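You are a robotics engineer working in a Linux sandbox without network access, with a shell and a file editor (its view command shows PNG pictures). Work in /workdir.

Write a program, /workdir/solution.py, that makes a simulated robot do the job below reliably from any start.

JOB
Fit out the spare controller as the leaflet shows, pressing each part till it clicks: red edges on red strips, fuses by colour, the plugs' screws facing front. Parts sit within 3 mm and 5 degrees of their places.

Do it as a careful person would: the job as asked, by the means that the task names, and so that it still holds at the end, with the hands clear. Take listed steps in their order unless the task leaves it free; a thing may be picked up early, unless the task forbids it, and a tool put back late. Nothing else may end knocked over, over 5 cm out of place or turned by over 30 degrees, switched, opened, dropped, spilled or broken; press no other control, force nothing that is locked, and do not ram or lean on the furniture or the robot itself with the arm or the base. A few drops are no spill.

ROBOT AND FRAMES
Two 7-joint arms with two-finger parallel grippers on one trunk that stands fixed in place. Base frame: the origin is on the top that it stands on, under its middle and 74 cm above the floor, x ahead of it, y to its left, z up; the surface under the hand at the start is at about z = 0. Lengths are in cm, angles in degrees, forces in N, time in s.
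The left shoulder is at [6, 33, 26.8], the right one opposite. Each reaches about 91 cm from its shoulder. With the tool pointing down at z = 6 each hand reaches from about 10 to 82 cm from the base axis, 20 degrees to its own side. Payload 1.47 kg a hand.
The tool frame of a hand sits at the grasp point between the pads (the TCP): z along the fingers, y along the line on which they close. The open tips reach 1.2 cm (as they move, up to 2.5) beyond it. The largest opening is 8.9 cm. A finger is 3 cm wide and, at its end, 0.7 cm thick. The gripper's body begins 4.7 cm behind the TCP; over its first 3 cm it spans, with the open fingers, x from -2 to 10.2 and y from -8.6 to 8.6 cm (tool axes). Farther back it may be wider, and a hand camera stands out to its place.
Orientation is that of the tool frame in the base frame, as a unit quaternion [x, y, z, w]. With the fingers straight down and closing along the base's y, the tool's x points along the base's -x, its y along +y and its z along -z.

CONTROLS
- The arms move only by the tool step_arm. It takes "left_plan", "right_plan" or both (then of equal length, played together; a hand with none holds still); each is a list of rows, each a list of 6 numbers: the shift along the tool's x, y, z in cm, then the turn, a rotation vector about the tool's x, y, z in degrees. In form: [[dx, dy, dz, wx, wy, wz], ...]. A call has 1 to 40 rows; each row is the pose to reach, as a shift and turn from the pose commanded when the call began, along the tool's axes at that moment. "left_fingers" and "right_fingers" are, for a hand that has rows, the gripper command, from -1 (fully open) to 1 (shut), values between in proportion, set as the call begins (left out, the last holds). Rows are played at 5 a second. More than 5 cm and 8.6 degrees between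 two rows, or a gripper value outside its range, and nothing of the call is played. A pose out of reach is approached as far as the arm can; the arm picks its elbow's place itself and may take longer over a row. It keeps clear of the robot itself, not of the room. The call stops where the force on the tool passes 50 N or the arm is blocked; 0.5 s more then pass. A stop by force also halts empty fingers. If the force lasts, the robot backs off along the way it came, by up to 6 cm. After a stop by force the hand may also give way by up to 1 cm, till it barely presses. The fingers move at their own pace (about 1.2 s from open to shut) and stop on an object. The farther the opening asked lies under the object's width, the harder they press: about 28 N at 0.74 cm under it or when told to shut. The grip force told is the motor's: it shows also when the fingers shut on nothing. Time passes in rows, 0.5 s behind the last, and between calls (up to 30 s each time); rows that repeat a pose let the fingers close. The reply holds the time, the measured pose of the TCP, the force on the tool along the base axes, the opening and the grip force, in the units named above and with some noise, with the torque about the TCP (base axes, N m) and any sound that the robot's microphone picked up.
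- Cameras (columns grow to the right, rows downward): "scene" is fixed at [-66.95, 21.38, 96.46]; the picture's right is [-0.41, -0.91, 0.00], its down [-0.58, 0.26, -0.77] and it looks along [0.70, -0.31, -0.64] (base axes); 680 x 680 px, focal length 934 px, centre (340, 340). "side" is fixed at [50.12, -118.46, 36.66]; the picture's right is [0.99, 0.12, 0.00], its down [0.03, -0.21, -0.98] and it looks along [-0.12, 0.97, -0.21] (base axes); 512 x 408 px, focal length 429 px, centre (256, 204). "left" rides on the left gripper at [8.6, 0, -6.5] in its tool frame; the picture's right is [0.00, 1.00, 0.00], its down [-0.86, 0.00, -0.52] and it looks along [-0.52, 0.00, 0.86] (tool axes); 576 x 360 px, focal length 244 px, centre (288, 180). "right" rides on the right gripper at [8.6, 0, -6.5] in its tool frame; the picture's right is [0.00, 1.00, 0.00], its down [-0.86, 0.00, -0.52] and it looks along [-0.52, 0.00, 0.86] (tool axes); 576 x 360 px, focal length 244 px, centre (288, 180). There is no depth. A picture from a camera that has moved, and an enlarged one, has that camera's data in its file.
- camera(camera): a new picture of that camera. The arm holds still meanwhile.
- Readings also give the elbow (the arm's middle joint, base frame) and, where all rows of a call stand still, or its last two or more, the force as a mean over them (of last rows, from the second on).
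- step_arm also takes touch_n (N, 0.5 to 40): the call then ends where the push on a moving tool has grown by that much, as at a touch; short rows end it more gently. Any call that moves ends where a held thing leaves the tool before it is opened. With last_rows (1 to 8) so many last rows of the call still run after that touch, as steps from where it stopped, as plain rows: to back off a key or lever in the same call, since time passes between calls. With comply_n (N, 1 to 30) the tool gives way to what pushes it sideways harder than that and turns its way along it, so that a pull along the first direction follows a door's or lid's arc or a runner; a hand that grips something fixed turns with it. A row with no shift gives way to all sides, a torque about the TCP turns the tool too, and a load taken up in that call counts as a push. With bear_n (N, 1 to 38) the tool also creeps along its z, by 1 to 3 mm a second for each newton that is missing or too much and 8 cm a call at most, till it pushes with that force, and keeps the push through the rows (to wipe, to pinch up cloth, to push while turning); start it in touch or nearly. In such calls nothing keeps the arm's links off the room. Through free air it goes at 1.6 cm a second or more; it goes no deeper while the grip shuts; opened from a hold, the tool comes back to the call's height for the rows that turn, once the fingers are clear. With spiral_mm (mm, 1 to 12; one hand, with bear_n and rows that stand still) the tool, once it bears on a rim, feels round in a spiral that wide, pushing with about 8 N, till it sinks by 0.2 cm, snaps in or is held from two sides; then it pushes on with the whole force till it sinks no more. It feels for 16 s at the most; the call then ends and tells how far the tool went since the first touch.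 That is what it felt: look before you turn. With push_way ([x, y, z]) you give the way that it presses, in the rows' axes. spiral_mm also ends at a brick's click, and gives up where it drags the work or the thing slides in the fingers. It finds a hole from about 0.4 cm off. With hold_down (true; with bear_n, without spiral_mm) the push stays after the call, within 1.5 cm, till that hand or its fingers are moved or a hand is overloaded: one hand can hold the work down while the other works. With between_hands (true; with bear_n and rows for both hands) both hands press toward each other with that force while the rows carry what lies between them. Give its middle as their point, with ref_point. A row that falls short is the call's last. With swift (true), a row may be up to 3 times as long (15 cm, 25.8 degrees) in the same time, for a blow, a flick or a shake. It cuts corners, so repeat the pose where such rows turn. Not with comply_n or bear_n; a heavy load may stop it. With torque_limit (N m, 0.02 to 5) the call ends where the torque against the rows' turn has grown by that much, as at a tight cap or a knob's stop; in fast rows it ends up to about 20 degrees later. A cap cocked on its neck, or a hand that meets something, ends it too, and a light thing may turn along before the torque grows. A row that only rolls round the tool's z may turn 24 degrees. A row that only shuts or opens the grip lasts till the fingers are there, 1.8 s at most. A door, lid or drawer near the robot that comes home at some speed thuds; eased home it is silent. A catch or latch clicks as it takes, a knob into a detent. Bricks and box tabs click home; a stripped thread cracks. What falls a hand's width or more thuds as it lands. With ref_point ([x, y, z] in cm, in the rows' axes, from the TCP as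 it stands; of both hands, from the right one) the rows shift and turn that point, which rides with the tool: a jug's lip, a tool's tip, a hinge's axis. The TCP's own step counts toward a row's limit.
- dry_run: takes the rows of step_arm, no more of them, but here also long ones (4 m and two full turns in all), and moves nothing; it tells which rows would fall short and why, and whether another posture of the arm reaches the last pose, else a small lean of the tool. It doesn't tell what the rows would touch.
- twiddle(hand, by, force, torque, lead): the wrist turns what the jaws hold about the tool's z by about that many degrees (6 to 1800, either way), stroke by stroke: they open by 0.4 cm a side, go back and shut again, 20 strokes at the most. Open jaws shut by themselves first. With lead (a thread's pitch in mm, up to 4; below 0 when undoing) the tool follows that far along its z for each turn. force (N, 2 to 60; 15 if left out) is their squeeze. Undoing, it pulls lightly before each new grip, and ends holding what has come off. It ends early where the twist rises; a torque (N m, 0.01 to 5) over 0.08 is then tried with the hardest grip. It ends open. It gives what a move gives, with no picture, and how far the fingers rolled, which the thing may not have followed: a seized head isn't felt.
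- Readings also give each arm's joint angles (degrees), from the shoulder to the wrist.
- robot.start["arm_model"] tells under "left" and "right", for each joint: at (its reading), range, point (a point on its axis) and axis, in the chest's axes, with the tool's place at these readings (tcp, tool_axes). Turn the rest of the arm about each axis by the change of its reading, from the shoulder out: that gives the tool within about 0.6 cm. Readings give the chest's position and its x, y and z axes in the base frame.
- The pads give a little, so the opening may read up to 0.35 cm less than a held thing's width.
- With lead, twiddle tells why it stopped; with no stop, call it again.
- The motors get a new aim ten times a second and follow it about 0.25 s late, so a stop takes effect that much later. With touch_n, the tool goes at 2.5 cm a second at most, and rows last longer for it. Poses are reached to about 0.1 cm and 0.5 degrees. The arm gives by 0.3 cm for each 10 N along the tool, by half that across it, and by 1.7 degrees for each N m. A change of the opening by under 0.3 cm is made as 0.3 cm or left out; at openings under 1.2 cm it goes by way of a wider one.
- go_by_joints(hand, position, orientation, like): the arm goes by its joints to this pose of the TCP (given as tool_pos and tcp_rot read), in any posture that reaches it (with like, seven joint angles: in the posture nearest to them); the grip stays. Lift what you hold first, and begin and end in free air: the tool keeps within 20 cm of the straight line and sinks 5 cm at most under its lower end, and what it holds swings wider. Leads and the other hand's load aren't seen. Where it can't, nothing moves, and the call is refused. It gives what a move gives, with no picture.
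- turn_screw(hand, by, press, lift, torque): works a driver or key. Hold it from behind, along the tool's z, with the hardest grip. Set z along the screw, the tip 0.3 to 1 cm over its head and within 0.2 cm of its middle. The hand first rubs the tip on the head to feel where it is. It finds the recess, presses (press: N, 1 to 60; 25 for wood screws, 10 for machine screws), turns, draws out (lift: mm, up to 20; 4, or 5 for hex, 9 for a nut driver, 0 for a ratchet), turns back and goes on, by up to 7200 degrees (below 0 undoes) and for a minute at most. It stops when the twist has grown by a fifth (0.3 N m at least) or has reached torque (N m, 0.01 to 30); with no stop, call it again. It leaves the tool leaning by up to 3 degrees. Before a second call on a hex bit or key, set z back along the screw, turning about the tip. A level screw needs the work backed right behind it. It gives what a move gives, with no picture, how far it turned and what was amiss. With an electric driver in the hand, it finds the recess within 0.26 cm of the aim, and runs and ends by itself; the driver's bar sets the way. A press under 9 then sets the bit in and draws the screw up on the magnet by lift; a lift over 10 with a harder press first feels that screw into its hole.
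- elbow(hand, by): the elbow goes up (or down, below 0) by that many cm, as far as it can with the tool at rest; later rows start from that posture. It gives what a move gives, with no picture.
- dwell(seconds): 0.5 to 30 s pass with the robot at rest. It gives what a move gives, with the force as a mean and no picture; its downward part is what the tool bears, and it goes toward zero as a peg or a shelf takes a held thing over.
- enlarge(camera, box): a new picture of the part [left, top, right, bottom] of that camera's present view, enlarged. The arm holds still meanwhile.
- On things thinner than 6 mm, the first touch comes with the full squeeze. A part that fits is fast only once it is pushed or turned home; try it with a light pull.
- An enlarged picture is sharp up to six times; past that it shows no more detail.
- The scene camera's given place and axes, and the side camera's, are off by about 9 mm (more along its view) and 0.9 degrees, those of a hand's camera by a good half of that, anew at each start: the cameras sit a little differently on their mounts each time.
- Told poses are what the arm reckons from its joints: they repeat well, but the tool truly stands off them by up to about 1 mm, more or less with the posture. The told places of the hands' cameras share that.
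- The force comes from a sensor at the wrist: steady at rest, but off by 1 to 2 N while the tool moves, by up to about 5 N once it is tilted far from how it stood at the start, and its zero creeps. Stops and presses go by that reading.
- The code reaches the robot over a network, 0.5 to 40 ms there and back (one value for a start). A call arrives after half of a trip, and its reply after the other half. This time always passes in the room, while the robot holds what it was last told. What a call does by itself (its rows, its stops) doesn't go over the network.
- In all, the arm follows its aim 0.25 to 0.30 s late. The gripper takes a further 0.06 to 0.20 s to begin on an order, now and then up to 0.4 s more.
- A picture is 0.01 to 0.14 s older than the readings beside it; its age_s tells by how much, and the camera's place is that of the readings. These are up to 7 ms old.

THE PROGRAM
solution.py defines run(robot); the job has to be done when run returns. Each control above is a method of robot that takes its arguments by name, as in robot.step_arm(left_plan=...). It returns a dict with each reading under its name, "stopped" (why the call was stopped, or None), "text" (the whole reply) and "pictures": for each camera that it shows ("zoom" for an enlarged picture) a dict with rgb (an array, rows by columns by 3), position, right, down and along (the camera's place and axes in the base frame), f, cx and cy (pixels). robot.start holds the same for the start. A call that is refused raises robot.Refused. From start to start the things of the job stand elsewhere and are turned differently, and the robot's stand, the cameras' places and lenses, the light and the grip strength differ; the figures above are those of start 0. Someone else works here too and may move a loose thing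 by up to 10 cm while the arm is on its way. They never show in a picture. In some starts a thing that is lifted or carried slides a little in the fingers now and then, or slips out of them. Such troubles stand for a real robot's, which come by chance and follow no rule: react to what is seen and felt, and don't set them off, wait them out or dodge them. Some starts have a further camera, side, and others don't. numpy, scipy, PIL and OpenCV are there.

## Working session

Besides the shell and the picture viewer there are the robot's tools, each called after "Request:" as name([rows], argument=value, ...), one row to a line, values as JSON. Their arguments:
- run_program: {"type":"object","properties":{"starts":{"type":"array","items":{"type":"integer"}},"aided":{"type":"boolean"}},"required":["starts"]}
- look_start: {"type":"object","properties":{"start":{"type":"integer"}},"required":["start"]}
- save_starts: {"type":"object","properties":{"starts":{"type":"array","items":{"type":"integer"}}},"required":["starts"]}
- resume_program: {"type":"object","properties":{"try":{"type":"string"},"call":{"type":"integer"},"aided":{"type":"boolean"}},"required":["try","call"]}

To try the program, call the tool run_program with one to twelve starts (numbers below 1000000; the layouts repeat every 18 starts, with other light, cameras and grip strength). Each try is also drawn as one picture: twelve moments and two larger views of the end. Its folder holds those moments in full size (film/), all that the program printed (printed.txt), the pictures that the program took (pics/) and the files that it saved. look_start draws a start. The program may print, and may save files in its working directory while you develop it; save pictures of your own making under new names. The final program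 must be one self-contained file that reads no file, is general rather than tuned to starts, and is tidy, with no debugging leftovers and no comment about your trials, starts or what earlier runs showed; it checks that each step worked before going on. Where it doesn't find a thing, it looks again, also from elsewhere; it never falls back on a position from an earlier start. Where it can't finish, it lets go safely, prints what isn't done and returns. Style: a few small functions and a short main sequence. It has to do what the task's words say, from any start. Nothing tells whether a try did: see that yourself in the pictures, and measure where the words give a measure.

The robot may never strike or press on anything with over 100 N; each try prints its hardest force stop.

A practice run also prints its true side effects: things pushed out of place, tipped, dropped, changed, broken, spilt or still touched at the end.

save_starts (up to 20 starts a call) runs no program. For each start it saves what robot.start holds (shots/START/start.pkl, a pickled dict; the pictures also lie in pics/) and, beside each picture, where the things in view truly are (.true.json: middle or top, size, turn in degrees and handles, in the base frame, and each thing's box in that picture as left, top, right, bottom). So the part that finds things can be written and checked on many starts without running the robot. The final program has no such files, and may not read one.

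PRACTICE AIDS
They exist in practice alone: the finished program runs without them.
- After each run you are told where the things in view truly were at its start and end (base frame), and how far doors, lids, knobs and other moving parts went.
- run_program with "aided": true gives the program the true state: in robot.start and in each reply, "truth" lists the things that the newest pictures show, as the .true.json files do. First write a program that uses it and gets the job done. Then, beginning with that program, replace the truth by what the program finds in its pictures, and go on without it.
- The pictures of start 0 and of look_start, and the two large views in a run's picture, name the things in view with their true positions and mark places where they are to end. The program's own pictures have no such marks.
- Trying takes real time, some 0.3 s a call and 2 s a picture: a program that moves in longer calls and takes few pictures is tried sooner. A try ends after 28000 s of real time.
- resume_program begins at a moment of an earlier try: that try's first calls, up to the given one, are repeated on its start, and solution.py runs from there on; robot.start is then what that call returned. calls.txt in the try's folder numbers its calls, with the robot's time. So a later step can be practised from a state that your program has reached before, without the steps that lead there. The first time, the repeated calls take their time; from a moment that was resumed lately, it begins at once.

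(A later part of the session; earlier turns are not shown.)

```bash
cd /workdir && wc -l src/*.py && cat build.py && cat src/a_geometry.py src/b_models.py src/b_parts.py
```

```text
  123 src/a_geometry.py
   93 src/b_models.py
   76 src/b_parts.py
  276 src/c_arm.py
  267 src/d_vision.py
   58 src/e_cell.py
  140 src/f_survey.py
  156 src/g_finding.py
  306 src/h_handling.py
  171 src/i_fitting.py
 1666 total
import sys,glob,re
# python3 build.py [final] [extra files]
args=sys.argv[1:]
final='final' in args
extra=[a for a in args if a!='final']
files=sorted(glob.glob('/workdir/src/*.py'))+extra
text='\n\n\n'.join(open(f).read().strip('\n') for f in files)+'\n'
if final:
    text=''.join(l for l in text.splitlines(True) if not l.rstrip().endswith('# dev'))
else:
    text=text.replace('from scipy.spatial.transform import Rotation\n','from scipy.spatial.transform import Rotation\nimport sys; sys.path.insert(0,"/workdir"); import dev\n',1)
open('/workdir/solution.py','w').write(text)
compile(text,'solution.py','exec')
print(len(text.splitlines()),'lines')
"""Fits out the spare controller: drivers, processor, relay, fuses, plugs, fan bridge and fan.

Everything is modelled as coloured boxes. The hand cameras are calibrated on the controller, and a
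part is located by fitting its model to enlarged pictures. A part that lies on its side is passed
from one hand to the other to bring it upright. Lengths are in cm, angles in degrees, and poses are
4 x 4 matrices in the base frame unless their name says otherwise.
"""
import collections
import functools
import itertools

import cv2
import numpy as np
from numpy.linalg import inv, norm
from scipy import ndimage
from scipy.optimize import least_squares
from scipy.spatial.transform import Rotation


class Trouble(Exception):
    """A step could not be planned, or its check failed."""


# ---------------------------------------------------------------- poses and boxes

def shift(x, y, z):
    pose = np.eye(4)
    pose[:3, 3] = x, y, z
    return pose


def twist(six):
    """The pose given by a shift and a rotation vector."""
    pose = shift(*six[:3])
    pose[:3, :3] = Rotation.from_rotvec(six[3:], degrees=True).as_matrix()
    return pose


def untwist(pose):
    return np.r_[pose[:3, 3], Rotation.from_matrix(pose[:3, :3]).as_rotvec(degrees=True)]


def turn(axis, angle):
    return twist(angle * np.eye(6)[3 + "xyz".index(axis)])


def carry(pose, points):
    return points @ np.swapaxes(pose[..., :3, :3], -1, -2) + (pose[:3, 3] if pose.ndim == 2 else pose[:, None, :3, 3])


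def heading(vector):
    return np.degrees(np.arctan2(vector[1], vector[0]))


PALETTE = dict(table=(135, 103, 72), red=(185, 50, 46), blue=(35, 80, 150), tray=(90, 150, 205),
               green=(65, 160, 95), pcb=(35, 90, 55), black=(42, 42, 42), white=(200, 200, 196),
               gold=(170, 135, 60), orange=(215, 115, 45), yellow=(212, 168, 42), metal=(170, 170, 168))
COLOURS = list(PALETTE)


def box(colour, x, y, dx, dy, bottom, top):
    return [(COLOURS.index(colour), x - dx / 2, y - dy / 2, bottom, x + dx / 2, y + dy / 2, top)]


def boxes(colour, xs, ys, dx, dy, bottom, top):
    return [box(colour, x, y, dx, dy, bottom, top)[0] for x in xs for y in ys]


def walls(colour, x, y, outer, inner, bottom, top):
    """Four walls round a rectangular hole."""
    (ox, oy), (ix, iy) = outer, inner
    return (boxes(colour, x + BOTH * (ox + ix) / 4, [y], (ox - ix) / 2, oy, bottom, top)
            + boxes(colour, [x], y + BOTH * (oy + iy) / 4, ix, (oy - iy) / 2, bottom, top))


def row(count, pitch):
    return (np.arange(count) - (count - 1) / 2) * pitch


BOTH = row(2, 2)


class Model:
    """A rigid thing made of coloured boxes."""

    def __init__(self, pieces):
        pieces = np.array(pieces, float)
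        self.colour, self.low, self.high = pieces[:, 0].astype(int), pieces[:, 1:4], pieces[:, 4:]
        self.middle = (self.low.min(0) + self.high.max(0)) / 2
        self.size = self.high.max(0) - self.low.min(0)
        self.corners = np.vstack([list(itertools.product(*zip(low, high))) for low, high in zip(self.low, self.high)])

    def hull(self):
        """One box round it all."""
        return Model([[0, *self.low.min(0), *self.high.max(0)]])

    def body(self):
        """The model without its pins and labels."""
        return Model(np.c_[self.colour, self.low, self.high][(self.high - self.low).min(1) > .1])

    @functools.lru_cache
    def skin(self, spacing):
        """Points on the faces of all boxes."""
        points = []
        for low, high in zip(self.low, self.high):
            steps = [np.linspace(0, 1, int(np.ceil(length / spacing)) + 1) for length in high - low]
            grid = np.array(list(itertools.product(*steps)))
            points.append(low + grid[((grid == 0) | (grid == 1)).any(1)] * (high - low))
        return np.vstack(points)

    def lying(self, turned):
        """Its pose on the bench when turned in this way, with its middle over the origin."""
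        return shift(*-carry(turned, self.middle)[:2], -carry(turned, self.corners)[:, 2].min()) @ turned

    def distance(self, points):
        """How far points lie outside the boxes (negative inside)."""
        best = np.full(points.shape[:-1], np.inf)
        for low, high in zip(self.low, self.high):
            out = np.maximum(low - points, points - high)
            best = np.minimum(best, norm(np.maximum(out, 0), axis=-1) + np.minimum(out.max(-1), 0))
        return best
# ---------------------------------------------------------------- the things of the job
# The controller's frame has x to the right and y to the back, as in the leaflet's view from above.
# A part's frame is turned like the controller's once the part is fitted, with z = 0 at its lowest point.

PCB_TOP = 1.2
DRIVER_X = row(5, 2.8)
PLUG_X = {3: -5.6, 4: -0.8, 6: 5.0}
FUSE_X = dict(red=4.6, yellow=7.4)


def controller_model():
    z = PCB_TOP
    pieces = box("pcb", 0, 0, 17.3, 12.7, 0, z + .03) + walls("tray", 0, 0, (18, 13.4), (17.3, 12.7), 0, 1.58)
    pieces += boxes("tray", BOTH * 10.1, [0], 2.2, 2.4, 0, .4) + boxes("metal", DRIVER_X, [.8], .45, .45, z, 1.95)
    for colour, side in (("red", -1), ("black", 1)):
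        pieces += boxes(colour, DRIVER_X + side * .635, [.8], .377, 2.144, z, 2.05)
        pieces += box(colour, -5.4, -4 + side * 1.27, 3.92, .377, z, 2.05)
        pieces += walls("black", .8 + side * .6, -4, (1.2, 2.1), (.135, 1.045), z, 2.2)
        pieces += walls("tray", side * 8.1, .8, (1.0, 4.19), (.44, 3.635), z, 2.2)
    for poles, x in PLUG_X.items():
        pieces += walls("green", x, 5, (poles * .508 + .19, 1.095), (poles * .508 - .125, .775), z, 2.1)
    for colour, x in FUSE_X.items():
        pieces += walls("black", x, -4, (.745, 2.09), (.14, 1.52), z, 2.09) + box(colour, x, -4, 1.935, 3.23, z, z + .035)
    return Model(pieces)


def driver_model():
    return Model(box("red", -.637, 0, .286, 2.03, .58, 1.0) + box("black", .637, 0, .286, 2.03, .58, .83)
                 + box("white", .143, 0, 1.274, 2.03, .83, 1.0) + box("blue", 0, 0, .87, 1.3, 1.0, 2.29)
                 + boxes("gold", BOTH * .635, row(8, .254), .07, .07, 0, .58))


def processor_model():
    return Model(box("black", 0, 0, 4.99, 2.85, .84, 1.0) + box("red", 0, -1.27, 3.83, .33, .59, 1.01)
                 + box("black", 0, 1.27, 3.83, .26, .59, .84) + box("metal", .9, 0, 1.8, 1.6, 1.0, 1.3)
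                 + box("metal", -2.25, 0, .69, .87, 1.0, 1.27) + boxes("gold", row(15, .254), BOTH * 1.27, .07, .07, 0, .59))


def relay_model():
    return Model(box("orange", 0, 0, 2.27, 1.72, .82, 3.19) + boxes("gold", BOTH * .6, BOTH * .3, .07, .36, 0, .82))


def fuse_model(colour):
    return Model(box(colour, 0, 0, .36, 1.78, .655, 1.71) + box(colour, 0, 0, .5, 1.88, 1.71, 1.885)
                 + boxes("metal", [0], BOTH * .46, .07, .517, 0, .655))


def plug_model(poles):
    length, xs = poles * .508, row(poles, .508)
    return Model(box("green", 0, 0, length - .015, 1.285, .78, 2.06) + box("green", 0, 0, length - .19, .7, 0, .78)
                 + boxes("metal", xs, [-.69], .28, .1, 1.3, 1.58) + boxes("black", xs, [.105], .32, .4, 2.0, 2.063))


def bridge_model():
    return Model(boxes("white", BOTH * 8.1, [0], .37, 3.52, 0, 3.5) + boxes("white", BOTH * 7.8, [0], 1.02, 4.82, 3.5, 3.8)
                 + boxes("white", [0], BOTH * 1.98, 14.58, .86, 3.5, 3.8) + boxes("white", BOTH * 2.5, [0], 1.26, 3.1, 3.5, 3.8)
                 + walls("white", 0, 0, (4.68, 4.68), (4.08, 4.08), 3.8, 4.3))


def fan_model():
    return Model(box("black", 0, 0, 3.99, 3.99, 0, 1.48) + boxes("white", [0], [0], 1.45, .8, 1.48, 1.49)
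                 + boxes("white", [0], [0], .8, 1.45, 1.48, 1.49))


CONTROLLER = controller_model()
LITTER = Model(box("table", 0, 0, 400, 400, -10, 4.4))     # the layer in which loose parts may lie
LEAFLET_HEIGHT, LEAFLET_SLOPE = 27, 1.95


# ---------------------------------------------------------------- the robot's own shape

DOWN = turn("y", 180)
CAMERA = np.array([[0, -.856, -.517, 8.62], [1, 0, 0, 0], [0, -.517, .856, -6.5], [0, 0, 0, 1]])
FULL_OPENING = 8.9
MAST = Model(box("black", 0, 0, 9.8, 6, 0, 9) + box("black", 0, 0, 6, 9.8, 0, 9) + box("black", 0, 0, 8, 8, 0, 9)
             + box("black", -2, 0, 18.5, 5.4, 8.5, 12) + box("black", -2, 0, 6, 4.4, 12, 40) + box("black", -6, 0, 10, 6, 40, 90))
PALM = Model(box("white", 0, 0, 6.4, 9, -8, -4) + box("white", 0, 0, 7.6, 10.4, -18, -8)
             + box("black", -4.9, 0, 2.6, 3.6, -12.3, -8) + box("black", 8.9, 0, 3.4, 3.2, -10.2, -6.4))


def tip_length(opening):
    """How far the finger tips reach beyond the TCP; the linkage swings them forward as they shut."""
    return np.sqrt(5.5 ** 2 - (opening / 2 - .9) ** 2) - 3


@functools.lru_cache
def finger_model(opening, travel=0):
    """Both fingers; `travel` adds the room that each sweeps as it shuts."""
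    half, tip = opening / 2, tip_length(opening)
    return Model(boxes("black", [0], BOTH * (half + .33 - travel / 2), 3.1, .66 + travel, tip - 4, tip)
                 + boxes("black", [0], BOTH * (half + 1), 1.6, .7, tip - 4, tip - .45)
                 + boxes("black", [0], BOTH * (half + 1.4), 3.1, 2.4, tip - 6.5, tip - 4)
                 + boxes("black", [0], BOTH * (half + 3.3), 1.4, 1.6, tip - 9, tip - 4.5))
# ---------------------------------------------------------------- parts and ways to hold them

class Grip:
    """The tool's pose in the part's frame, and the width that the fingers close on."""

    def __init__(self, tool, width, cost):
        self.tool, self.width, self.cost = tool, width, cost


def grip_at(axis, width, tip, lean, flip, cost):
    """Fingers closing along the part's x or y, their tips at `tip`, leaning away from straight down."""
    tool = shift(*tip) @ turn("z", 90 * (axis == "x")) @ turn("y", lean) @ DOWN @ turn("z", 180 * flip)
    return Grip(tool @ shift(0, 0, -tip_length(width)), width, cost)


def top_grips(*ways):
    """Grips for fitting, from (axis, width, height of the tips), the best first."""
    return [grip_at(axis, width, (0, 0, height), 0, flip, k) for k, (axis, width, height) in enumerate(ways) for flip in (0, 1)]


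def low_grips(ceiling, *ways, leans=(90, 105)):
    """Grips from the side or from below that leave the part free above `ceiling`, from (axis, width, reach past the middle)."""
    grips = []
    for (axis, width, reach), flip in itertools.product(ways, (0, 1)):
        grips.append(grip_at(axis, width, (0, 0, ceiling), 180, flip, 1))
        for side, lean in itertools.product(BOTH, leans):
            tip = turn("z", 90 * (axis == "x")) @ shift(-side * reach, 0, ceiling) @ turn("y", side * lean) @ shift(side * 1.55, 0, 0)
            grips.append(grip_at(axis, width, tip[:3, 3], side * lean, flip, (lean - leans[0]) / 10))
    return grips


class Part:
    """A part: its seat on the controller, how deep it goes in, its ways to lie on the bench and to be held."""

    def __init__(self, name, colour, model, seat, depth, rests, top, low, symmetry=1, pad_x=(0,), pushes=(20, 24)):
        self.name, self.colour, self.model, self.depth, self.top, self.low = name, colour, model, depth, top, low
        self.pads = np.array([(x, 0, model.high[:, 2].max()) for x in pad_x])   # where finger tips may press on it
        self.pushes = pushes        # the forces with which it may be pressed while in the fingers
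        self.seats = [shift(*seat) @ turn("z", 360 * k / symmetry) for k in range(symmetry)]
        self.rests = [model.lying(turn(axis, angle)) for axis, angle in rests]
        sizes = (model.high - model.low)[model.colour == COLOURS.index(colour)]
        self.area = (sizes * np.roll(sizes, 1, 1)).sum() / 2    # how much of its colour shows, on average
        self.fitted = False
        self.left_at = None         # its pose, if it was left loose in its socket


def part_list():
    """The parts in the leaflet's order."""
    upright, upturned, sides = [("x", 0)], [("x", 180)], [("x", -90), ("x", 90), ("y", -90), ("y", 90)]
    parts = [Part(f"stepper driver {k + 1}", "blue", driver_model(), (x, .8, 1.47), .58,
                  [("y", -105), ("y", 105), ("x", -106), ("x", 106)] + upright + upturned,
                  top_grips(("y", 1.3, 1.15), ("y", 1.3, 1.5)), low_grips(1.2, ("y", 2.03, .5), ("x", 1.56, .7)))
             for k, x in enumerate(DRIVER_X)]
    parts.append(Part("processor board", "black", processor_model(), (-5.4, -4, 1.46), .59, upright + upturned,
                      top_grips(("x", 5.05, .42), ("y", 2.85, .66)), low_grips(1.1, ("y", 2.85, 0)), pad_x=[-.3], pushes=()))
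    parts.append(Part("relay", "orange", relay_model(), (.8, -4, 1.38), .82, sides[::2] + upright + upturned,
                      top_grips(("x", 2.27, 1.6), ("x", 2.27, 2.2), ("y", 1.72, 2.2)), low_grips(1.85, ("x", 2.27, .55), ("y", 1.72, .8)),
                      symmetry=2))
    for colour, x in FUSE_X.items():
        fuse = Part(f"{colour} fuse", colour, fuse_model(colour), (x, -4, 1.435), .655, [("y", -87)],
                    top_grips(("y", 1.85, .9), ("y", 1.85, 1.42), ("x", .5, .9)), low_grips(1.2, ("y", 1.8, .2), leans=[87]), symmetry=2)
        fuse.rests.append(shift(0, 0, .5))
        parts.append(fuse)
    for poles, x in PLUG_X.items():
        length = poles * .508
        parts.append(Part(f"{poles}-pole plug", "green", plug_model(poles), (x, 5, 1.32), .78, upright + sides + upturned,
                          top_grips(("x", length, 1.05), ("x", length, 1.52), ("y", 1.3, 1.05)),
                          low_grips(1.27, ("x", length, .4), ("y", 1.3, length / 2 - .3))))
    by_deck = [grip_at("y", 4.82, (x, 0, 4.1), 180, flip, 1) for x in BOTH * 4.3 for flip in (0, 1)]
    by_deck += [Grip(shift(x, side * .9, 3.65) @ turn("x", side * 90) @ turn("z", flip) @ shift(0, 0, -tip_length(.3)), .3, 1)
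                for x in BOTH * 4.8 for side in BOTH for flip in (0, 180)]
    parts.append(Part("fan bridge", "white", bridge_model(), (0, .8, 1.3), .9, upright + upturned + sides[:1],
                      top_grips(("y", 4.82, 3.15)), by_deck, symmetry=2, pad_x=BOTH * 2.2))
    parts.append(Part("fan", "black", fan_model(), (0, .8, 5.1), .5, upright + upturned,
                      top_grips(("x", 3.99, .7), ("y", 3.99, .7)), low_grips(1.2, ("x", 3.99, 0), ("y", 3.99, 0)), symmetry=4))
    return parts
```

```bash
cd /workdir && cat src/c_arm.py src/d_vision.py
```

```text
# ---------------------------------------------------------------- arms

LIFT = 7            # how far above a grip the hand arrives and leaves


class Chain:
    """Kinematics of one arm, for many postures at once."""

    def __init__(self, model, chest):
        self.at, self.axis = np.array(model["at"]), np.array(model["axis"])
        self.low, self.high = np.array(model["range"]).T
        self.low[1] = -75                   # leaning back further, the arm may change its posture unasked
        self.hand = np.sign(self.axis[0, 2])    # the arms are mirror images
        self.point = np.array(model["point"]) + chest
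        self.tool = shift(*np.add(model["tcp"], chest))
        self.tool[:3, :3] = Rotation.from_matrix(np.transpose(model["tool_axes"])).as_matrix()

    def forward(self, postures):
        """The tool poses, and the points and axes of the joints."""
        turns = (np.atleast_2d(postures) - self.at)[:, :, None] * self.axis
        spin = Rotation.from_rotvec(turns.reshape(-1, 3), degrees=True).as_matrix().reshape(-1, 7, 3, 3)
        links = np.tile(np.eye(4), (len(spin), 7, 1, 1))
        links[..., :3, :3], links[..., :3, 3] = spin, self.point - np.einsum("njab,jb->nja", spin, self.point)
        for joint in range(1, 7):
            links[:, joint] = links[:, joint - 1] @ links[:, joint]
        points, axes = (np.einsum("njab,jb->nja", links[..., :3, :3], v) for v in (self.point, self.axis))
        return links[:, 6] @ self.tool, points + links[..., :3, 3], axes

    def solve(self, goals, postures, relax=1.0, steps=30):
        """Damped least squares; while `relax` acts, the joints drift off their ends and the elbow keeps its swing."""
        q = np.array(postures, float)
        swing = q[:, 2].copy()
        for step in range(steps):
            tool, points, axes = self.forward(q)
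            spin = Rotation.from_matrix(goals[..., :3, :3] @ tool[:, :3, :3].transpose(0, 2, 1)).as_rotvec()
            error = np.c_[(goals[..., :3, 3] - tool[:, :3, 3]) / 30, spin][..., None]
            jt = np.concatenate([np.cross(axes, tool[:, None, :3, 3] - points) / 30, axes], 2)
            j = jt.transpose(0, 2, 1)
            pull = .6 * (np.clip(q, self.low + 25, self.high - 25) - q) + np.outer(swing - q[:, 2], np.eye(7)[2]) * .1
            pull = np.radians(pull)[..., None] * relax * (step < steps - 5)
            move = (pull + jt @ np.linalg.solve(j @ jt + 1e-3 * np.eye(6), error - j @ pull))[..., 0]
            q += np.degrees(move) / np.maximum(1, 2 * abs(move).max(1))[:, None]
            q[:, ::2] = (q[:, ::2] + 180) % 360 - 180 if relax else q[:, ::2]
            q[:, 1::2] = np.clip(q, self.low, self.high)[:, 1::2]
        return q, (norm(error[..., 0], axis=1) < 2e-3) & (self.leeway(q).min(1) > (7 if relax else 2))

    def leeway(self, postures):
        return np.minimum(postures - self.low, self.high - postures)

    def postures(self, goals):
        """Postures that reach the goals, and the number of the goal that each one reaches."""
        shapes = np.array([(0, 0, 0, 110, 0, 80, 0), (0, 0, 0, 110, 75, 50, 0), (-40, -20, 45, 150, 35, 50, 0),
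                           (-75, -15, 65, 160, -148, -35, 0), (-75, 15, 80, 155, 148, -30, 0)])
        shapes = np.vstack([shapes, shapes[1:] * [-1, 1, -1, 1, -1, 1, 1]])
        seeds = np.vstack([shapes + self.hand * heading(goal[:3, 3] - self.point[0]) * np.eye(7)[0] for goal in goals])
        index = np.repeat(np.arange(len(goals)), len(shapes))
        rolls = (inv(self.forward(seeds)[0]) @ np.array(goals)[index])[:, :2, :2]
        seeds[:, 6] = self.hand * np.degrees(np.arctan2(rolls[:, 1, 0] - rolls[:, 0, 1], rolls[:, 0, 0] + rolls[:, 1, 1]))
        q, solved = self.solve(np.array(goals)[index], seeds)
        return q[solved], index[solved]

    def balls(self, postures):
        """Tool poses, and centres and radii of balls that cover the arm from the shoulder to the wrist."""
        tool, p, axes = self.forward(postures)
        spans = [(0, 2, (.2, .45, .7, .9), 7.5), (3, 4, (.15, .3, .45), 7.5), (3, 4, (.6, .8, 1), 6), (4, 6, (.35,), 6)]
        balls = [(p[:, joint] + side * reach * axes[:, joint], radius) for joint, reach, radius in ((1, 5, 7), (3, 7, 7)) for side in BOTH]
        balls += [(p[:, a] + t * (p[:, b] - p[:, a]), radius) for a, b, ts, radius in spans for t in ts]
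        balls += [(p[:, 6] - 8 * tool[:, :3, 2], 5.5)]
        return tool, np.stack([centre for centre, _ in balls], 1), np.array([radius for _, radius in balls])


class Arm:
    """One arm with its gripper and camera."""

    def __init__(self, cell, side):
        self.cell, self.side = cell, side
        self.chain = Chain(cell.state["arm_model"][side], cell.state["chest position"])
        self.base = self.chain.point[0] * [1, 1, 0]
        self.target = self.pose     # the pose last commanded, from which rows count
        self.mount = np.eye(4)      # how the camera sits off its told place
        self.balance = None         # gains that take out the camera's colour cast
        self.part = None            # what the fingers hold ...
        self.held = None            # ... and its pose in the tool frame

    def read(self, name):
        return np.array(self.cell.state[f"{self.side}_{name}"])

    @property
    def other(self):
        return next(arm for arm in self.cell.arms if arm is not self)

    @property
    def joints(self):
        return self.read("joint angles")

    @property
    def opening(self):
        return float(self.read("opening"))

    @property
    def pose(self):
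        pose = shift(*self.read("tool_pos"))
        pose[:3, :3] = Rotation.from_quat(self.read("tcp_rot")).as_matrix()
        return pose

    def clearance(self, postures, obstacles, other=None, opening=None):
        """For each posture, the least distance to the obstacles, the arms' bases and the other arm (in posture `other`)."""
        tool, centres, radii = self.chain.balls(postures)
        shape = [PALM.skin(4), finger_model(opening or self.opening).skin(3.5)]
        if self.part:
            shape.append(carry(self.held, self.part.model.hull.skin(3)))
        points = np.concatenate([carry(tool, np.vstack(shape)), centres], 1)
        pad = np.r_[np.zeros(points.shape[1] - len(radii)), radii]
        gaps = [model.distance(carry(inv(pose), points)) - pad for model, pose in obstacles]
        for arm in self.cell.arms:
            column = norm(points - np.clip(points, arm.base, arm.chain.point[0]), axis=-1) - 5.3 - pad
            gaps.append(column if arm is not self else np.delete(column, np.s_[-len(radii):-5], 1))
        gaps += [np.delete(norm(points - centres[:, [k]], axis=-1) - 6 - pad, np.s_[-len(radii):-2], 1) for k in (0, 1, 4, 5)]
        if other is not False:
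            tool, centres, radii = self.other.chain.balls(self.other.joints if other is None else other)
            gaps += [norm(points - centres[:, [k]], axis=-1) - radius - pad for k, radius in enumerate(radii)]
            gaps += [model.distance(carry(inv(tool), points)) - pad for model in (PALM, finger_model(self.other.opening))]
        return np.min([gap.min(1) for gap in gaps], 0)

    def route(self, goal):
        """Postures to pass on a clear way to the goal posture, or None."""
        start, obstacles = self.joints, self.cell.obstacles()
        ends = self.clearance([start, goal], obstacles) - .3

        def clear(a, b):
            steps = np.linspace(a, b, int(abs(b - a).max() / 4) + 3)
            margin = np.min([end + abs(steps - q).max(1) / 15 for end, q in zip(ends, (start, goal))], 0)
            return (self.clearance(steps, obstacles) > np.minimum(margin, 2)).all()

        if clear(start, goal):
            return [goal]
        spread = np.random.default_rng(0).normal(size=(240, 7)) * np.linspace(.2, 1.4, 240)[:, None]
        middles = start + np.resize([.5, .2, .8], 240)[:, None] * (goal - start)
        vias = np.clip(middles + spread * [35, 25, 15, 25, 25, 30, 50], self.chain.low + 15, self.chain.high - 15)
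        vias = vias[self.clearance(vias, obstacles) > 3]
        firsts, lasts = [], []
        for via in vias[np.argsort(norm(vias - start, axis=1) + norm(vias - goal, axis=1))][:60]:
            there, on = clear(start, via), clear(via, goal)
            if there and on:
                return [via, goal]
            firsts, lasts = firsts + [via] * int(there), lasts + [via] * int(on)
        return next(([a, b, goal] for a in firsts[:6] for b in lasts[:6] if clear(a, b)), None)

    def swing(self, posture):
        """Goes straight to a posture by the joints, in halves where the tool's way bows much. False if it ends elsewhere."""
        start = self.joints
        tools = self.chain.forward(np.linspace(start, posture, 9))[0]
        if norm((tools - np.linspace(tools[0], tools[-1], 9))[:, :3, 3], axis=1).max() < 6:
            try:
                reply = self.cell.call("go_by_joints", hand=self.side, position=tools[-1, :3, 3].tolist(), like=posture.tolist(),
                                       orientation=Rotation.from_matrix(tools[-1, :3, :3]).as_quat().tolist())
                self.target = self.pose if reply["stopped"] else tools[-1]
                self.check_hold(reply)
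                if reply["stopped"]:
                    raise Trouble(f"the {self.side} arm met something on its way")
                if abs(self.joints - posture).max() > 25: dev.P('FLIP', self.side, start, posture, self.joints)  # dev
                return abs(self.joints - posture).max() < 30
            except self.cell.robot.Refused:
                dev.P('REFUSED', self.side, start, posture)  # dev
                if abs(posture - start).max() < 12:
                    return False
        return self.swing((start + posture) / 2) and self.swing(posture)

    def travel(self, posture):
        """Goes to a posture by a clear way. False if it can't."""
        for _ in range(3):
            vias = self.route(posture)
            if vias is None:
                break
            if all(self.swing(via) for via in vias):
                return True
        return False

    def strain(self, postures):
        """How cramped postures are."""
        ends = np.maximum(0, 25 - self.chain.leeway(postures)).sum(1)
        return (abs(postures[:, 2]) + np.maximum(0, abs(postures[:, 4]) - 90) + ends * 3) / 70

    def options(self, goals, costs=0, margin=1.5, other=None, opening=None):
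        """The clear ways to stand at the goals, as (cost, number of the goal, posture), the cheapest first."""
        q, index = self.chain.postures(goals)
        if not len(q):
            return []
        room = self.clearance(q, self.cell.obstacles(), other, opening)
        cost = self.strain(q) + abs(q - self.joints).max(1) / 150 + np.resize(costs, len(goals))[index] + np.maximum(0, 3 - room) / 4
        cost += self.cell.random.random(len(q)) * self.cell.setbacks
        return [(cost[k], index[k], q[k]) for k in np.argsort(cost) if room[k] > margin]

    def can_advance(self, posture, goal, opening):
        """Whether the tool can go on from a posture to a goal close by."""
        q, solved = self.chain.solve(goal, [posture], relax=0, steps=8)
        return solved[0] and self.clearance(q, self.cell.tall, False, opening)[0] > .4

    def park(self, other=None):
        """Goes high up and near its own base, well clear of the other arm (in posture `other`). False if it can't."""
        now, shapes = self.joints, ((-48, 128, 100), (-42, 100, 120), (-35, 60, 80))
        spots = np.array([(bearing, lean, 0, elbow, 0, wrist, np.clip(now[6], -90, 90))
                          for lean, elbow, wrist in shapes for bearing in (-15, -45, 15, 0, 40, -80, -120)])
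        room, away = self.clearance(spots, self.cell.obstacles(), other), abs(spots - now).max(1)
        cost = np.where(away < 3, -9, np.arange(len(spots)) * .13 + away / 100) + np.maximum(0, 10 - room) / 3
        return any(away[k] < 3 or self.travel(spots[k]) for k in np.argsort(cost + 99 * (room < .8))[:8] if room[k] > .8)

    def go(self, posture):
        """Sends the other arm out of the way and goes to a posture. False if it can't."""
        return (self.other.park(posture) or self.park() and self.other.park(posture)) and self.travel(posture)

    def step(self, rows, **options):
        reply = self.cell.call("step_arm", **{self.side + "_plan": np.array(rows, float).tolist()}, **options)
        goal = self.target @ twist(rows[-1])
        lag = untwist(inv(goal) @ self.pose)
        if "bear_n" in options or norm(lag[:2]) > .25 or norm(lag[3:]) > 1.5:
            self.target = self.pose
        else:
            self.target = goal @ shift(0, 0, lag[2] * bool(reply["stopped"] or abs(lag[2]) > .25))
        self.check_hold(reply)
        return reply

    def move(self, goal, pace=2.5, **options):
        """Moves the tool in a straight line, by `pace` cm a row at the most. False if it doesn't get there."""
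        way = untwist(inv(self.target) @ goal)
        count = int(np.clip(np.ceil(max(norm(way[:3]) / pace, norm(way[3:]) / 7)), 1, 39))
        reply = self.step([way * min(1, (k + 1) / count) for k in range(count + 1)], **options)
        return not reply["stopped"] and norm((goal - self.pose)[:3, 3]) < .3

    def line_up(self, goal):
        """Moves to a pose in free air, and nudges the tool till its sticky joints have it there."""
        self.move(goal)
        for _ in range(4):
            miss = (goal - self.pose)[:3, 3]
            if norm(miss[:2]) > .035:
                self.move(shift(*miss * .8) @ self.target)
        self.target = self.pose

    def fingers(self, opening):
        self.step([[0] * 6], **{self.side + "_fingers": float(np.clip(1 - 2 * opening / FULL_OPENING, -1, 1))})

    def rise(self, height=LIFT):
        self.move(shift(0, 0, height) @ self.target, pace=1.5)

    def check_hold(self, reply):
        if self.part and (self.opening < .15 or "left the tool" in str(reply["stopped"])):
            part, self.part = self.part, None
            self.cell.expect(part, self.pose[:3, 3])
            raise Trouble(f"the {part.name} slipped out of the fingers")

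    def enlarged(self, middle, share):
        """An enlarged picture of a share of the view's width; its middle is given in shares of the view, too."""
        frame, half = np.array(self.cell.start["pictures"][self.side]["rgb"].shape[1::-1]), np.clip(share, 1 / 6, 1) / 2
        middle = np.clip(middle, half, 1 - half)
        corners = np.r_[(middle - half) * frame, (middle + half) * frame].round().astype(int).tolist()
        return View(self.cell.call("enlarge", camera=self.side, box=corners)["pictures"]["zoom"], self)

    def picture(self, target=None, width=None):
        """A picture from this hand; with a target, enlarged to show `width` cm round it."""
        if target is None:
            return View(self.cell.call("camera", camera=self.side)["pictures"][self.side], self)
        lens = self.cell.start["pictures"][self.side]
< truncated lines 263-277 >
...------------------------------------------------------------- fitting models to pictures

def tone(rgb):
    """Brightness and two hues, on a log scale so that shade changes little but the first."""
    r, g, b = np.moveaxis(np.log(np.asarray(rgb, np.float32) + 12), -1, 0)
    return np.stack([(r + g + b) / 6, (r - b) * .7, g - (r + b) / 2], -1)


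def colour_table():
    """How unlike (0 to 1) every RGB value is to each colour, allowing for shade and glare."""
    tones = tone(np.stack(np.meshgrid(*[np.arange(2, 256, 4)] * 3, indexing="ij"), -1))
    table = np.ones((len(PALETTE), 64, 64, 64), np.float32)
    for unlike, (name, rgb) in zip(table, PALETTE.items()):
        shades = (.55, .75, 1, 1.25) if name == "white" else (.3, .42, .55, .75, 1, 1.25)
        for shade, glare in itertools.product(shades, (0, 15) if name == "table" else (0, 15, 35, 65, 110)):
            miss = np.square((tones - tone(np.multiply(rgb, shade) + glare)) / np.float32([.2, .22, .17])).sum(-1)
            np.minimum(unlike, miss + glare / 250, out=unlike)
    return table


UNLIKE = colour_table()
LEAST_UNLIKE = UNLIKE.min(0)


class View:
    """A picture from a hand's camera, balanced so that the bench has its usual hue."""

    def __init__(self, picture, arm):
        self.arm, self.posture = arm, arm.joints
        self.tool = arm.pose  # dev
        self.rgb, self.f = picture["rgb"], picture["f"]
        self.centre = np.array([picture["cx"], picture["cy"]]) - .5
        self.size = np.array(self.rgb.shape[1::-1])
        smooth = cv2.GaussianBlur(self.rgb.astype(np.float32), (0, 0), .7)
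        if arm.balance is None:
            bench = (abs(tone(smooth) - tone(PALETTE["table"])) < [.5, .22, .13]).all(-1)
            arm.balance = PALETTE["table"] / np.median(smooth[bench], 0) if bench.any() else np.ones(3)
        self.tone = tone(smooth * arm.balance)
        self.levels = np.minimum(smooth * arm.balance / 4, 63).astype(np.uint8)
        self.told = shift(*picture["position"])
        self.told[:3, :3] = Rotation.from_matrix(np.transpose([picture[k] for k in ("right", "down", "along")])).as_matrix()

    @property
    def pose(self):
        return self.told @ self.arm.mount

    def pixels(self, points):
        """Where points given in the camera's frame show."""
        return points[..., :2] / np.maximum(points[..., 2:], .1) * self.f + self.centre

    def project(self, points):
        return self.pixels(carry(inv(self.pose), np.asarray(points, float)))

    def rays(self, pixels):
        return np.c_[(pixels - self.centre) / self.f, np.ones(len(pixels))]

    def ground(self, pixels, height=0):
        """The points at a height that pixels show."""
        rays, origin = self.rays(pixels) @ self.pose[:3, :3].T, self.pose[:3, 3]
        return origin + rays * (height - origin[2]) / np.minimum(rays[:, 2:], -.05)

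    def unlike(self, colour):
        return UNLIKE[COLOURS.index(colour)][tuple(np.moveaxis(self.levels, -1, 0))]

    def bench(self):
        """Where the bare bench shows."""
        off = self.tone - tone(PALETTE["table"])
        wooden = (off[..., 0] > -.42) & (off[..., 0] < .25) & (off[..., 1] > -.14) & (off[..., 1] < .2) & (abs(off[..., 2]) < .1)
        return ndimage.binary_opening(wooden, np.ones((3, 3)), border_value=1)

    def mask(self, colour):
        """Where a colour shows."""
        mask = self.unlike(colour) < np.minimum(.8, LEAST_UNLIKE[tuple(np.moveaxis(self.levels, -1, 0))] + .08)
        if colour not in ("black", "white"):
            mask &= norm(self.tone[..., 1:], axis=-1) > .55 * norm(tone(PALETTE[colour])[1:])
        return mask & ~self.bench

    def everywhere(self, height):
        """For each pixel, the point at a height that it shows."""
        return self.ground(np.indices(self.size[::-1])[::-1].reshape(2, -1).T, height).reshape(*self.size[::-1], 3)

    def changes(self, earlier):
        """Where the picture shows a thing that an earlier one from about the same place does not."""
        source = earlier.project(self.everywhere(2)).astype(np.float32)
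        before = cv2.remap(earlier.tone, source, None, cv2.INTER_LINEAR, borderMode=cv2.BORDER_REPLICATE)
        offset = cv2.phaseCorrelate(self.tone[..., 1].copy(), before[..., 1].copy(), cv2.createHanningWindow(self.size, cv2.CV_32F))[0]
        before = ndimage.shift(before, (-offset[1], -offset[0], 0), order=1, mode="nearest")
        change = np.maximum(self.tone - cv2.dilate(before, None), cv2.erode(before, None) - self.tone).max(-1)
        changed = ndimage.binary_closing(cv2.blur(change, (3, 3)) > .07, np.ones((3, 3))) & ~self.bench
        return ndimage.binary_opening(changed, np.ones((5, 5)))

    def blank(self, mask):
        """Makes a part of the picture count as bare bench."""
        self.levels[mask] = np.array(PALETTE["table"]) // 4

    def lookup(self, mask, points):
        """What a mask of the picture holds where points show; False for those out of view."""
        pixels = self.project(points).reshape(len(points), -1, 2).astype(np.float32)
        return cv2.remap(np.uint8(mask), pixels, None, cv2.INTER_NEAREST).reshape(np.shape(points)[:-1]) > 0

    def likeness(self, pixels):
        """For each colour, how much more (up to 1) pixels look like it than like the bench."""
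        levels = cv2.remap(self.levels, pixels.astype(np.float32), None, cv2.INTER_NEAREST)
        unlike = UNLIKE[:, levels[..., 0], levels[..., 1], levels[..., 2]]
        return (unlike[0] - unlike) * ((pixels >= 0) & (pixels < self.size - 1)).all(-1)


def cast(scene, rays):
    """Depth, colour and normal of what rays meet in a scene of (model, pose in the camera's frame)."""
    depth, colour, normal = np.full(len(rays), 1e3), np.zeros(len(rays), int), np.zeros((len(rays), 3))
    every = np.arange(len(rays))
    for model, pose in scene:
        origin, slopes = inv(pose)[:3, 3], (1 / (rays @ pose[:3, :3] + 1e-9)).astype(np.float32).T[:, :, None]
        low, high = ((side - origin).astype(np.float32).T[:, None] * slopes for side in (model.low, model.high))
        entries = np.minimum(low, high)
        entry = entries.max(0)
        entry[(entry > np.maximum(low, high).min(0)) | (entry < 0)] = 2e3
        first = entry.argmin(1)
        hit = entry[every, first] < depth
        depth[hit], colour[hit] = entry[every, first][hit], model.colour[first[hit]]
        normal[hit] = pose[:3, :3].T[entries[:, every, first].argmax(0)[hit]]
    return depth, colour, normal


def hidden(scene, camera, points):
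    """The share of the points that a scene of (model, pose) hides from a camera."""
    points = carry(inv(camera), points)
    return (cast([(model, inv(camera) @ pose) for model, pose in scene], points / points[:, 2:])[0] < points[:, 2]).mean()


def shaded(view, colour, normal):
    """The tone expected of faces with these colours and normals."""
    light = np.where(colour > 0, .55 + .45 * abs(normal @ view.told[2, :3]), .8)
    return tone(np.array(list(PALETTE.values()), float)[colour] * light[:, None])


def outline(view, model, pose, others, spacing):
    """Visible points on a model's edges, with their pixels, the edges' normals and the expected contrast."""
    step = spacing * norm(carry(pose, model.middle)) / view.f
    points, axes = [], []
    for low, size in zip(model.low, model.high - model.low):
        for axis, (a, b) in itertools.product(range(3), itertools.product((0, 1), repeat=2)):
            count = int(size[axis] / step + .6) * (size.min() > .02)      # a label adds colour only
            along = np.outer((np.arange(count) + .5) / max(count, 1), np.eye(3)[axis])
            points.append(low + (np.roll([0, a, b], axis) + along) * size)
            axes += [axis] * count
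    points = np.vstack(points)
    seen = carry(pose, points)
    pixels = view.pixels(seen)
    across = (view.pixels(seen + .01 * pose[:3, :3].T[axes]) - pixels)[:, ::-1] * [1, -1]
    inside = (seen[:, 2] > 1) & (pixels > 4).all(1) & (pixels < view.size - 5).all(1)
    points, seen, pixels, across = points[inside], seen[inside], pixels[inside], across[inside]
    across /= norm(across, axis=1)[:, None] + 1e-9
    one, two = (cast([(model, pose), *others], view.rays(pixels + side * .25 * across)) for side in BOTH)
    differ = one[1] != two[1]
    visible = abs(np.minimum(one[0], two[0]) - seen[:, 2]) < .04 + seen[:, 2] / view.f
    visible &= differ | (abs((one[2] * two[2]).sum(1)) < .9)
    contrast = (shaded(view, *two[1:]) - shaded(view, *one[1:])) * differ[:, None]
    return points[visible], pixels[visible], across[visible], contrast[visible]


def snap(view, pixels, across, contrast, radius):
    """The picture's edges next to the expected ones, and how distinct they are. A wide search looks at coarse edges only."""
    scale = max(1, radius / 6)
    tones = cv2.GaussianBlur(view.tone, (0, 0), .7 * scale) if scale > 1 else view.tone
    steps = np.arange(-radius - scale, radius + 1.1 * scale, scale / 2)
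    lines = pixels[:, None] + steps[:, None] * across[:, None]
    profile = sum(cv2.remap(tones, np.float32(lines + side * across[:, None, ::-1] * [1, -1]), None, cv2.INTER_LINEAR,
                            borderMode=cv2.BORDER_REPLICATE) for side in (-1.5, 0, 1.5)) / 3
    slope, steps, strength = profile[:, 2:] - profile[:, :-2], steps[2:-2], norm(contrast, axis=1)[:, None]
    slope = np.where(strength > .15, (slope * contrast[:, None]).sum(2) / (strength + 1e-9), norm(slope, axis=2) * (scale == 1))
    peaks = slope[:, 1:-1] * (slope[:, 1:-1] >= slope[:, 2:]) * (slope[:, 1:-1] > slope[:, :-2])
    best, every = (peaks * np.exp(-(steps / radius) ** 2)).argmax(1), np.arange(len(pixels))
    a, b, c = (slope[every, best + k] for k in range(3))
    offset = steps[best] + scale / 4 * np.clip((a - c) / (a - 2 * b + c - 1e-9), -1, 1)
    return pixels + offset[:, None] * across, np.clip(b / .08 / scale ** .5, 0, 1) * (peaks[every, best] > .015)


def fit(sights, spread, radii=(12, 6, 3, 3), spacing=7):
    """Finds the values for which models best meet the edges in pictures.

    sights(values) lists (view, model, its pose in the camera's frame, other such models and poses).
    The values are expected near zero, within `spread`. Also returns each sight's share of edges met.
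    """
    values, prior = np.zeros(len(spread)), np.diag(1 / np.square(spread))
    for radius in radii:
        edges = []
        for view, model, pose, others in sights(values):
            points, pixels, across, contrast = outline(view, model, pose, others, spacing)
            found, weight = snap(view, pixels, across, contrast, radius) if len(points) else (pixels, np.zeros(0))
            edges.append((points, across, found, weight))

        def misses(at):
            return np.concatenate([((view.pixels(carry(pose, points)) - found) * across).sum(1)
                                   for (view, _, pose, _), (points, across, found, _) in zip(sights(at), edges)])

        miss, weight = misses(values), np.concatenate([edge[3] for edge in edges])
        slopes = np.transpose([(misses(values + 1e-4 * unit) - miss) / 1e-4 for unit in np.eye(len(values))])
        change = np.zeros(len(values))
        for _ in range(8):
            trust = weight / (1 + ((miss + slopes @ change) / (radius / 4)) ** 2) / (2 * radius)
            change = -np.linalg.solve(slopes.T @ (slopes * trust[:, None]) + prior, slopes.T @ (trust * miss) + prior @ values)
        values = values + change
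    met = np.split(weight * (abs(miss + slopes @ change) < 1.3), np.cumsum([len(edge[0]) for edge in edges])[:-1])
    return values, np.array([share.sum() / (len(share) + 5) for share in met])


def lattice(view, model, point, count, fineness):
    """A square of pixels round a point, `fineness` of them across the model, and the area (cm2) of each."""
    step = norm(model.size) / fineness
    offsets = np.stack(np.meshgrid(row(count, 1), row(count, 1)), -1)
    return view.project(point) + offsets * step * view.f / max(carry(inv(view.pose), point)[2], 1), step ** 2


def resemblance(view, model, pose, others=()):
    """The area that has the colours of a model in this pose, less the area that is bare bench; and the whole area."""
    pixels, area = lattice(view, model, carry(pose, model.middle), 72, 64)
    rays, eye = view.rays(pixels.reshape(-1, 2)), inv(view.pose)
    depth, colour, _ = cast([(model, eye @ pose)], rays)
    shown = depth < cast([(other, eye @ place) for other, place in others], rays)[0]
    return view.likeness(pixels).reshape(len(COLOURS), -1)[colour[shown], shown].sum() * area, shown.sum() * area


def guesses(view, model, rest, spot, count):
    """The likeliest poses of a model that lies near a spot in a given way, turned any way about the vertical."""
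    found, eye = [], inv(view.pose)
    middle = carry(shift(*spot[:2], 0) @ rest, model.middle)
    wide, narrow = (lattice(view, model, middle, size, 28)[0] for size in (55, 31))
    windows = np.lib.stride_tricks.sliding_window_view(view.likeness(wide), (25, 25), (1, 2))
    for angle in range(0, 360, 10):
        pose = shift(*spot[:2], 0) @ turn("z", angle) @ rest
        colour = cast([(model, eye @ pose)], view.rays(narrow.reshape(-1, 2)))[1].reshape(31, 31)
        score = windows[(colour[colour > 0], *np.nonzero(colour))].sum(0)
        down, right = np.unravel_index(score.argmax(), score.shape)
        found.append((score.max(), shift(*view.ground(wide[None, down + 15, right + 15], middle[2])[0] - middle) @ pose))
    best = []
    for _, pose in sorted(found, key=lambda guess: -guess[0]):
        if len(best) < count and all(norm(untwist(inv(pose) @ other)[3:]) > 45 for other in best):
            best.append(pose)
    return best


def settle(views, model, pose, spread, others=(), radii=(14, 7, 3, 3)):
    """Fits a model's pose to pictures, within `spread` along and about the base's axes. Also returns the share of edges met.

    All but the first picture may be a little out of place.
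    """
    pivot = shift(*carry(pose, model.middle))

    def moved(values):
        return pivot @ twist(values[:6]) @ inv(pivot) @ pose

    def sights(values):
        eyes = [inv(view.pose) @ shift(*error) for view, error in zip(views, np.r_[0, 0, 0, values[6:]].reshape(-1, 3))]
        return [(view, model, eye @ moved(values), [(other, eye @ place) for other, place in others]) for view, eye in zip(views, eyes)]

    values, shares = fit(sights, np.r_[spread, np.full(3 * len(views) - 3, .08)], radii)
    return moved(values), shares.mean()


def facing(views, model, pose, others):
    """How much better (cm2) the colours of a model agree with pictures as it is than when turned half round."""
    def agreement(view, guess):
        return resemblance(view, model, settle([view], model, guess, [.1, .1, .1, 2, 2, 2], others, (7, 3))[0], others)[0]

    return sum(agreement(view, pose) - agreement(view, pose @ turn("z", 180)) for view in views)
```

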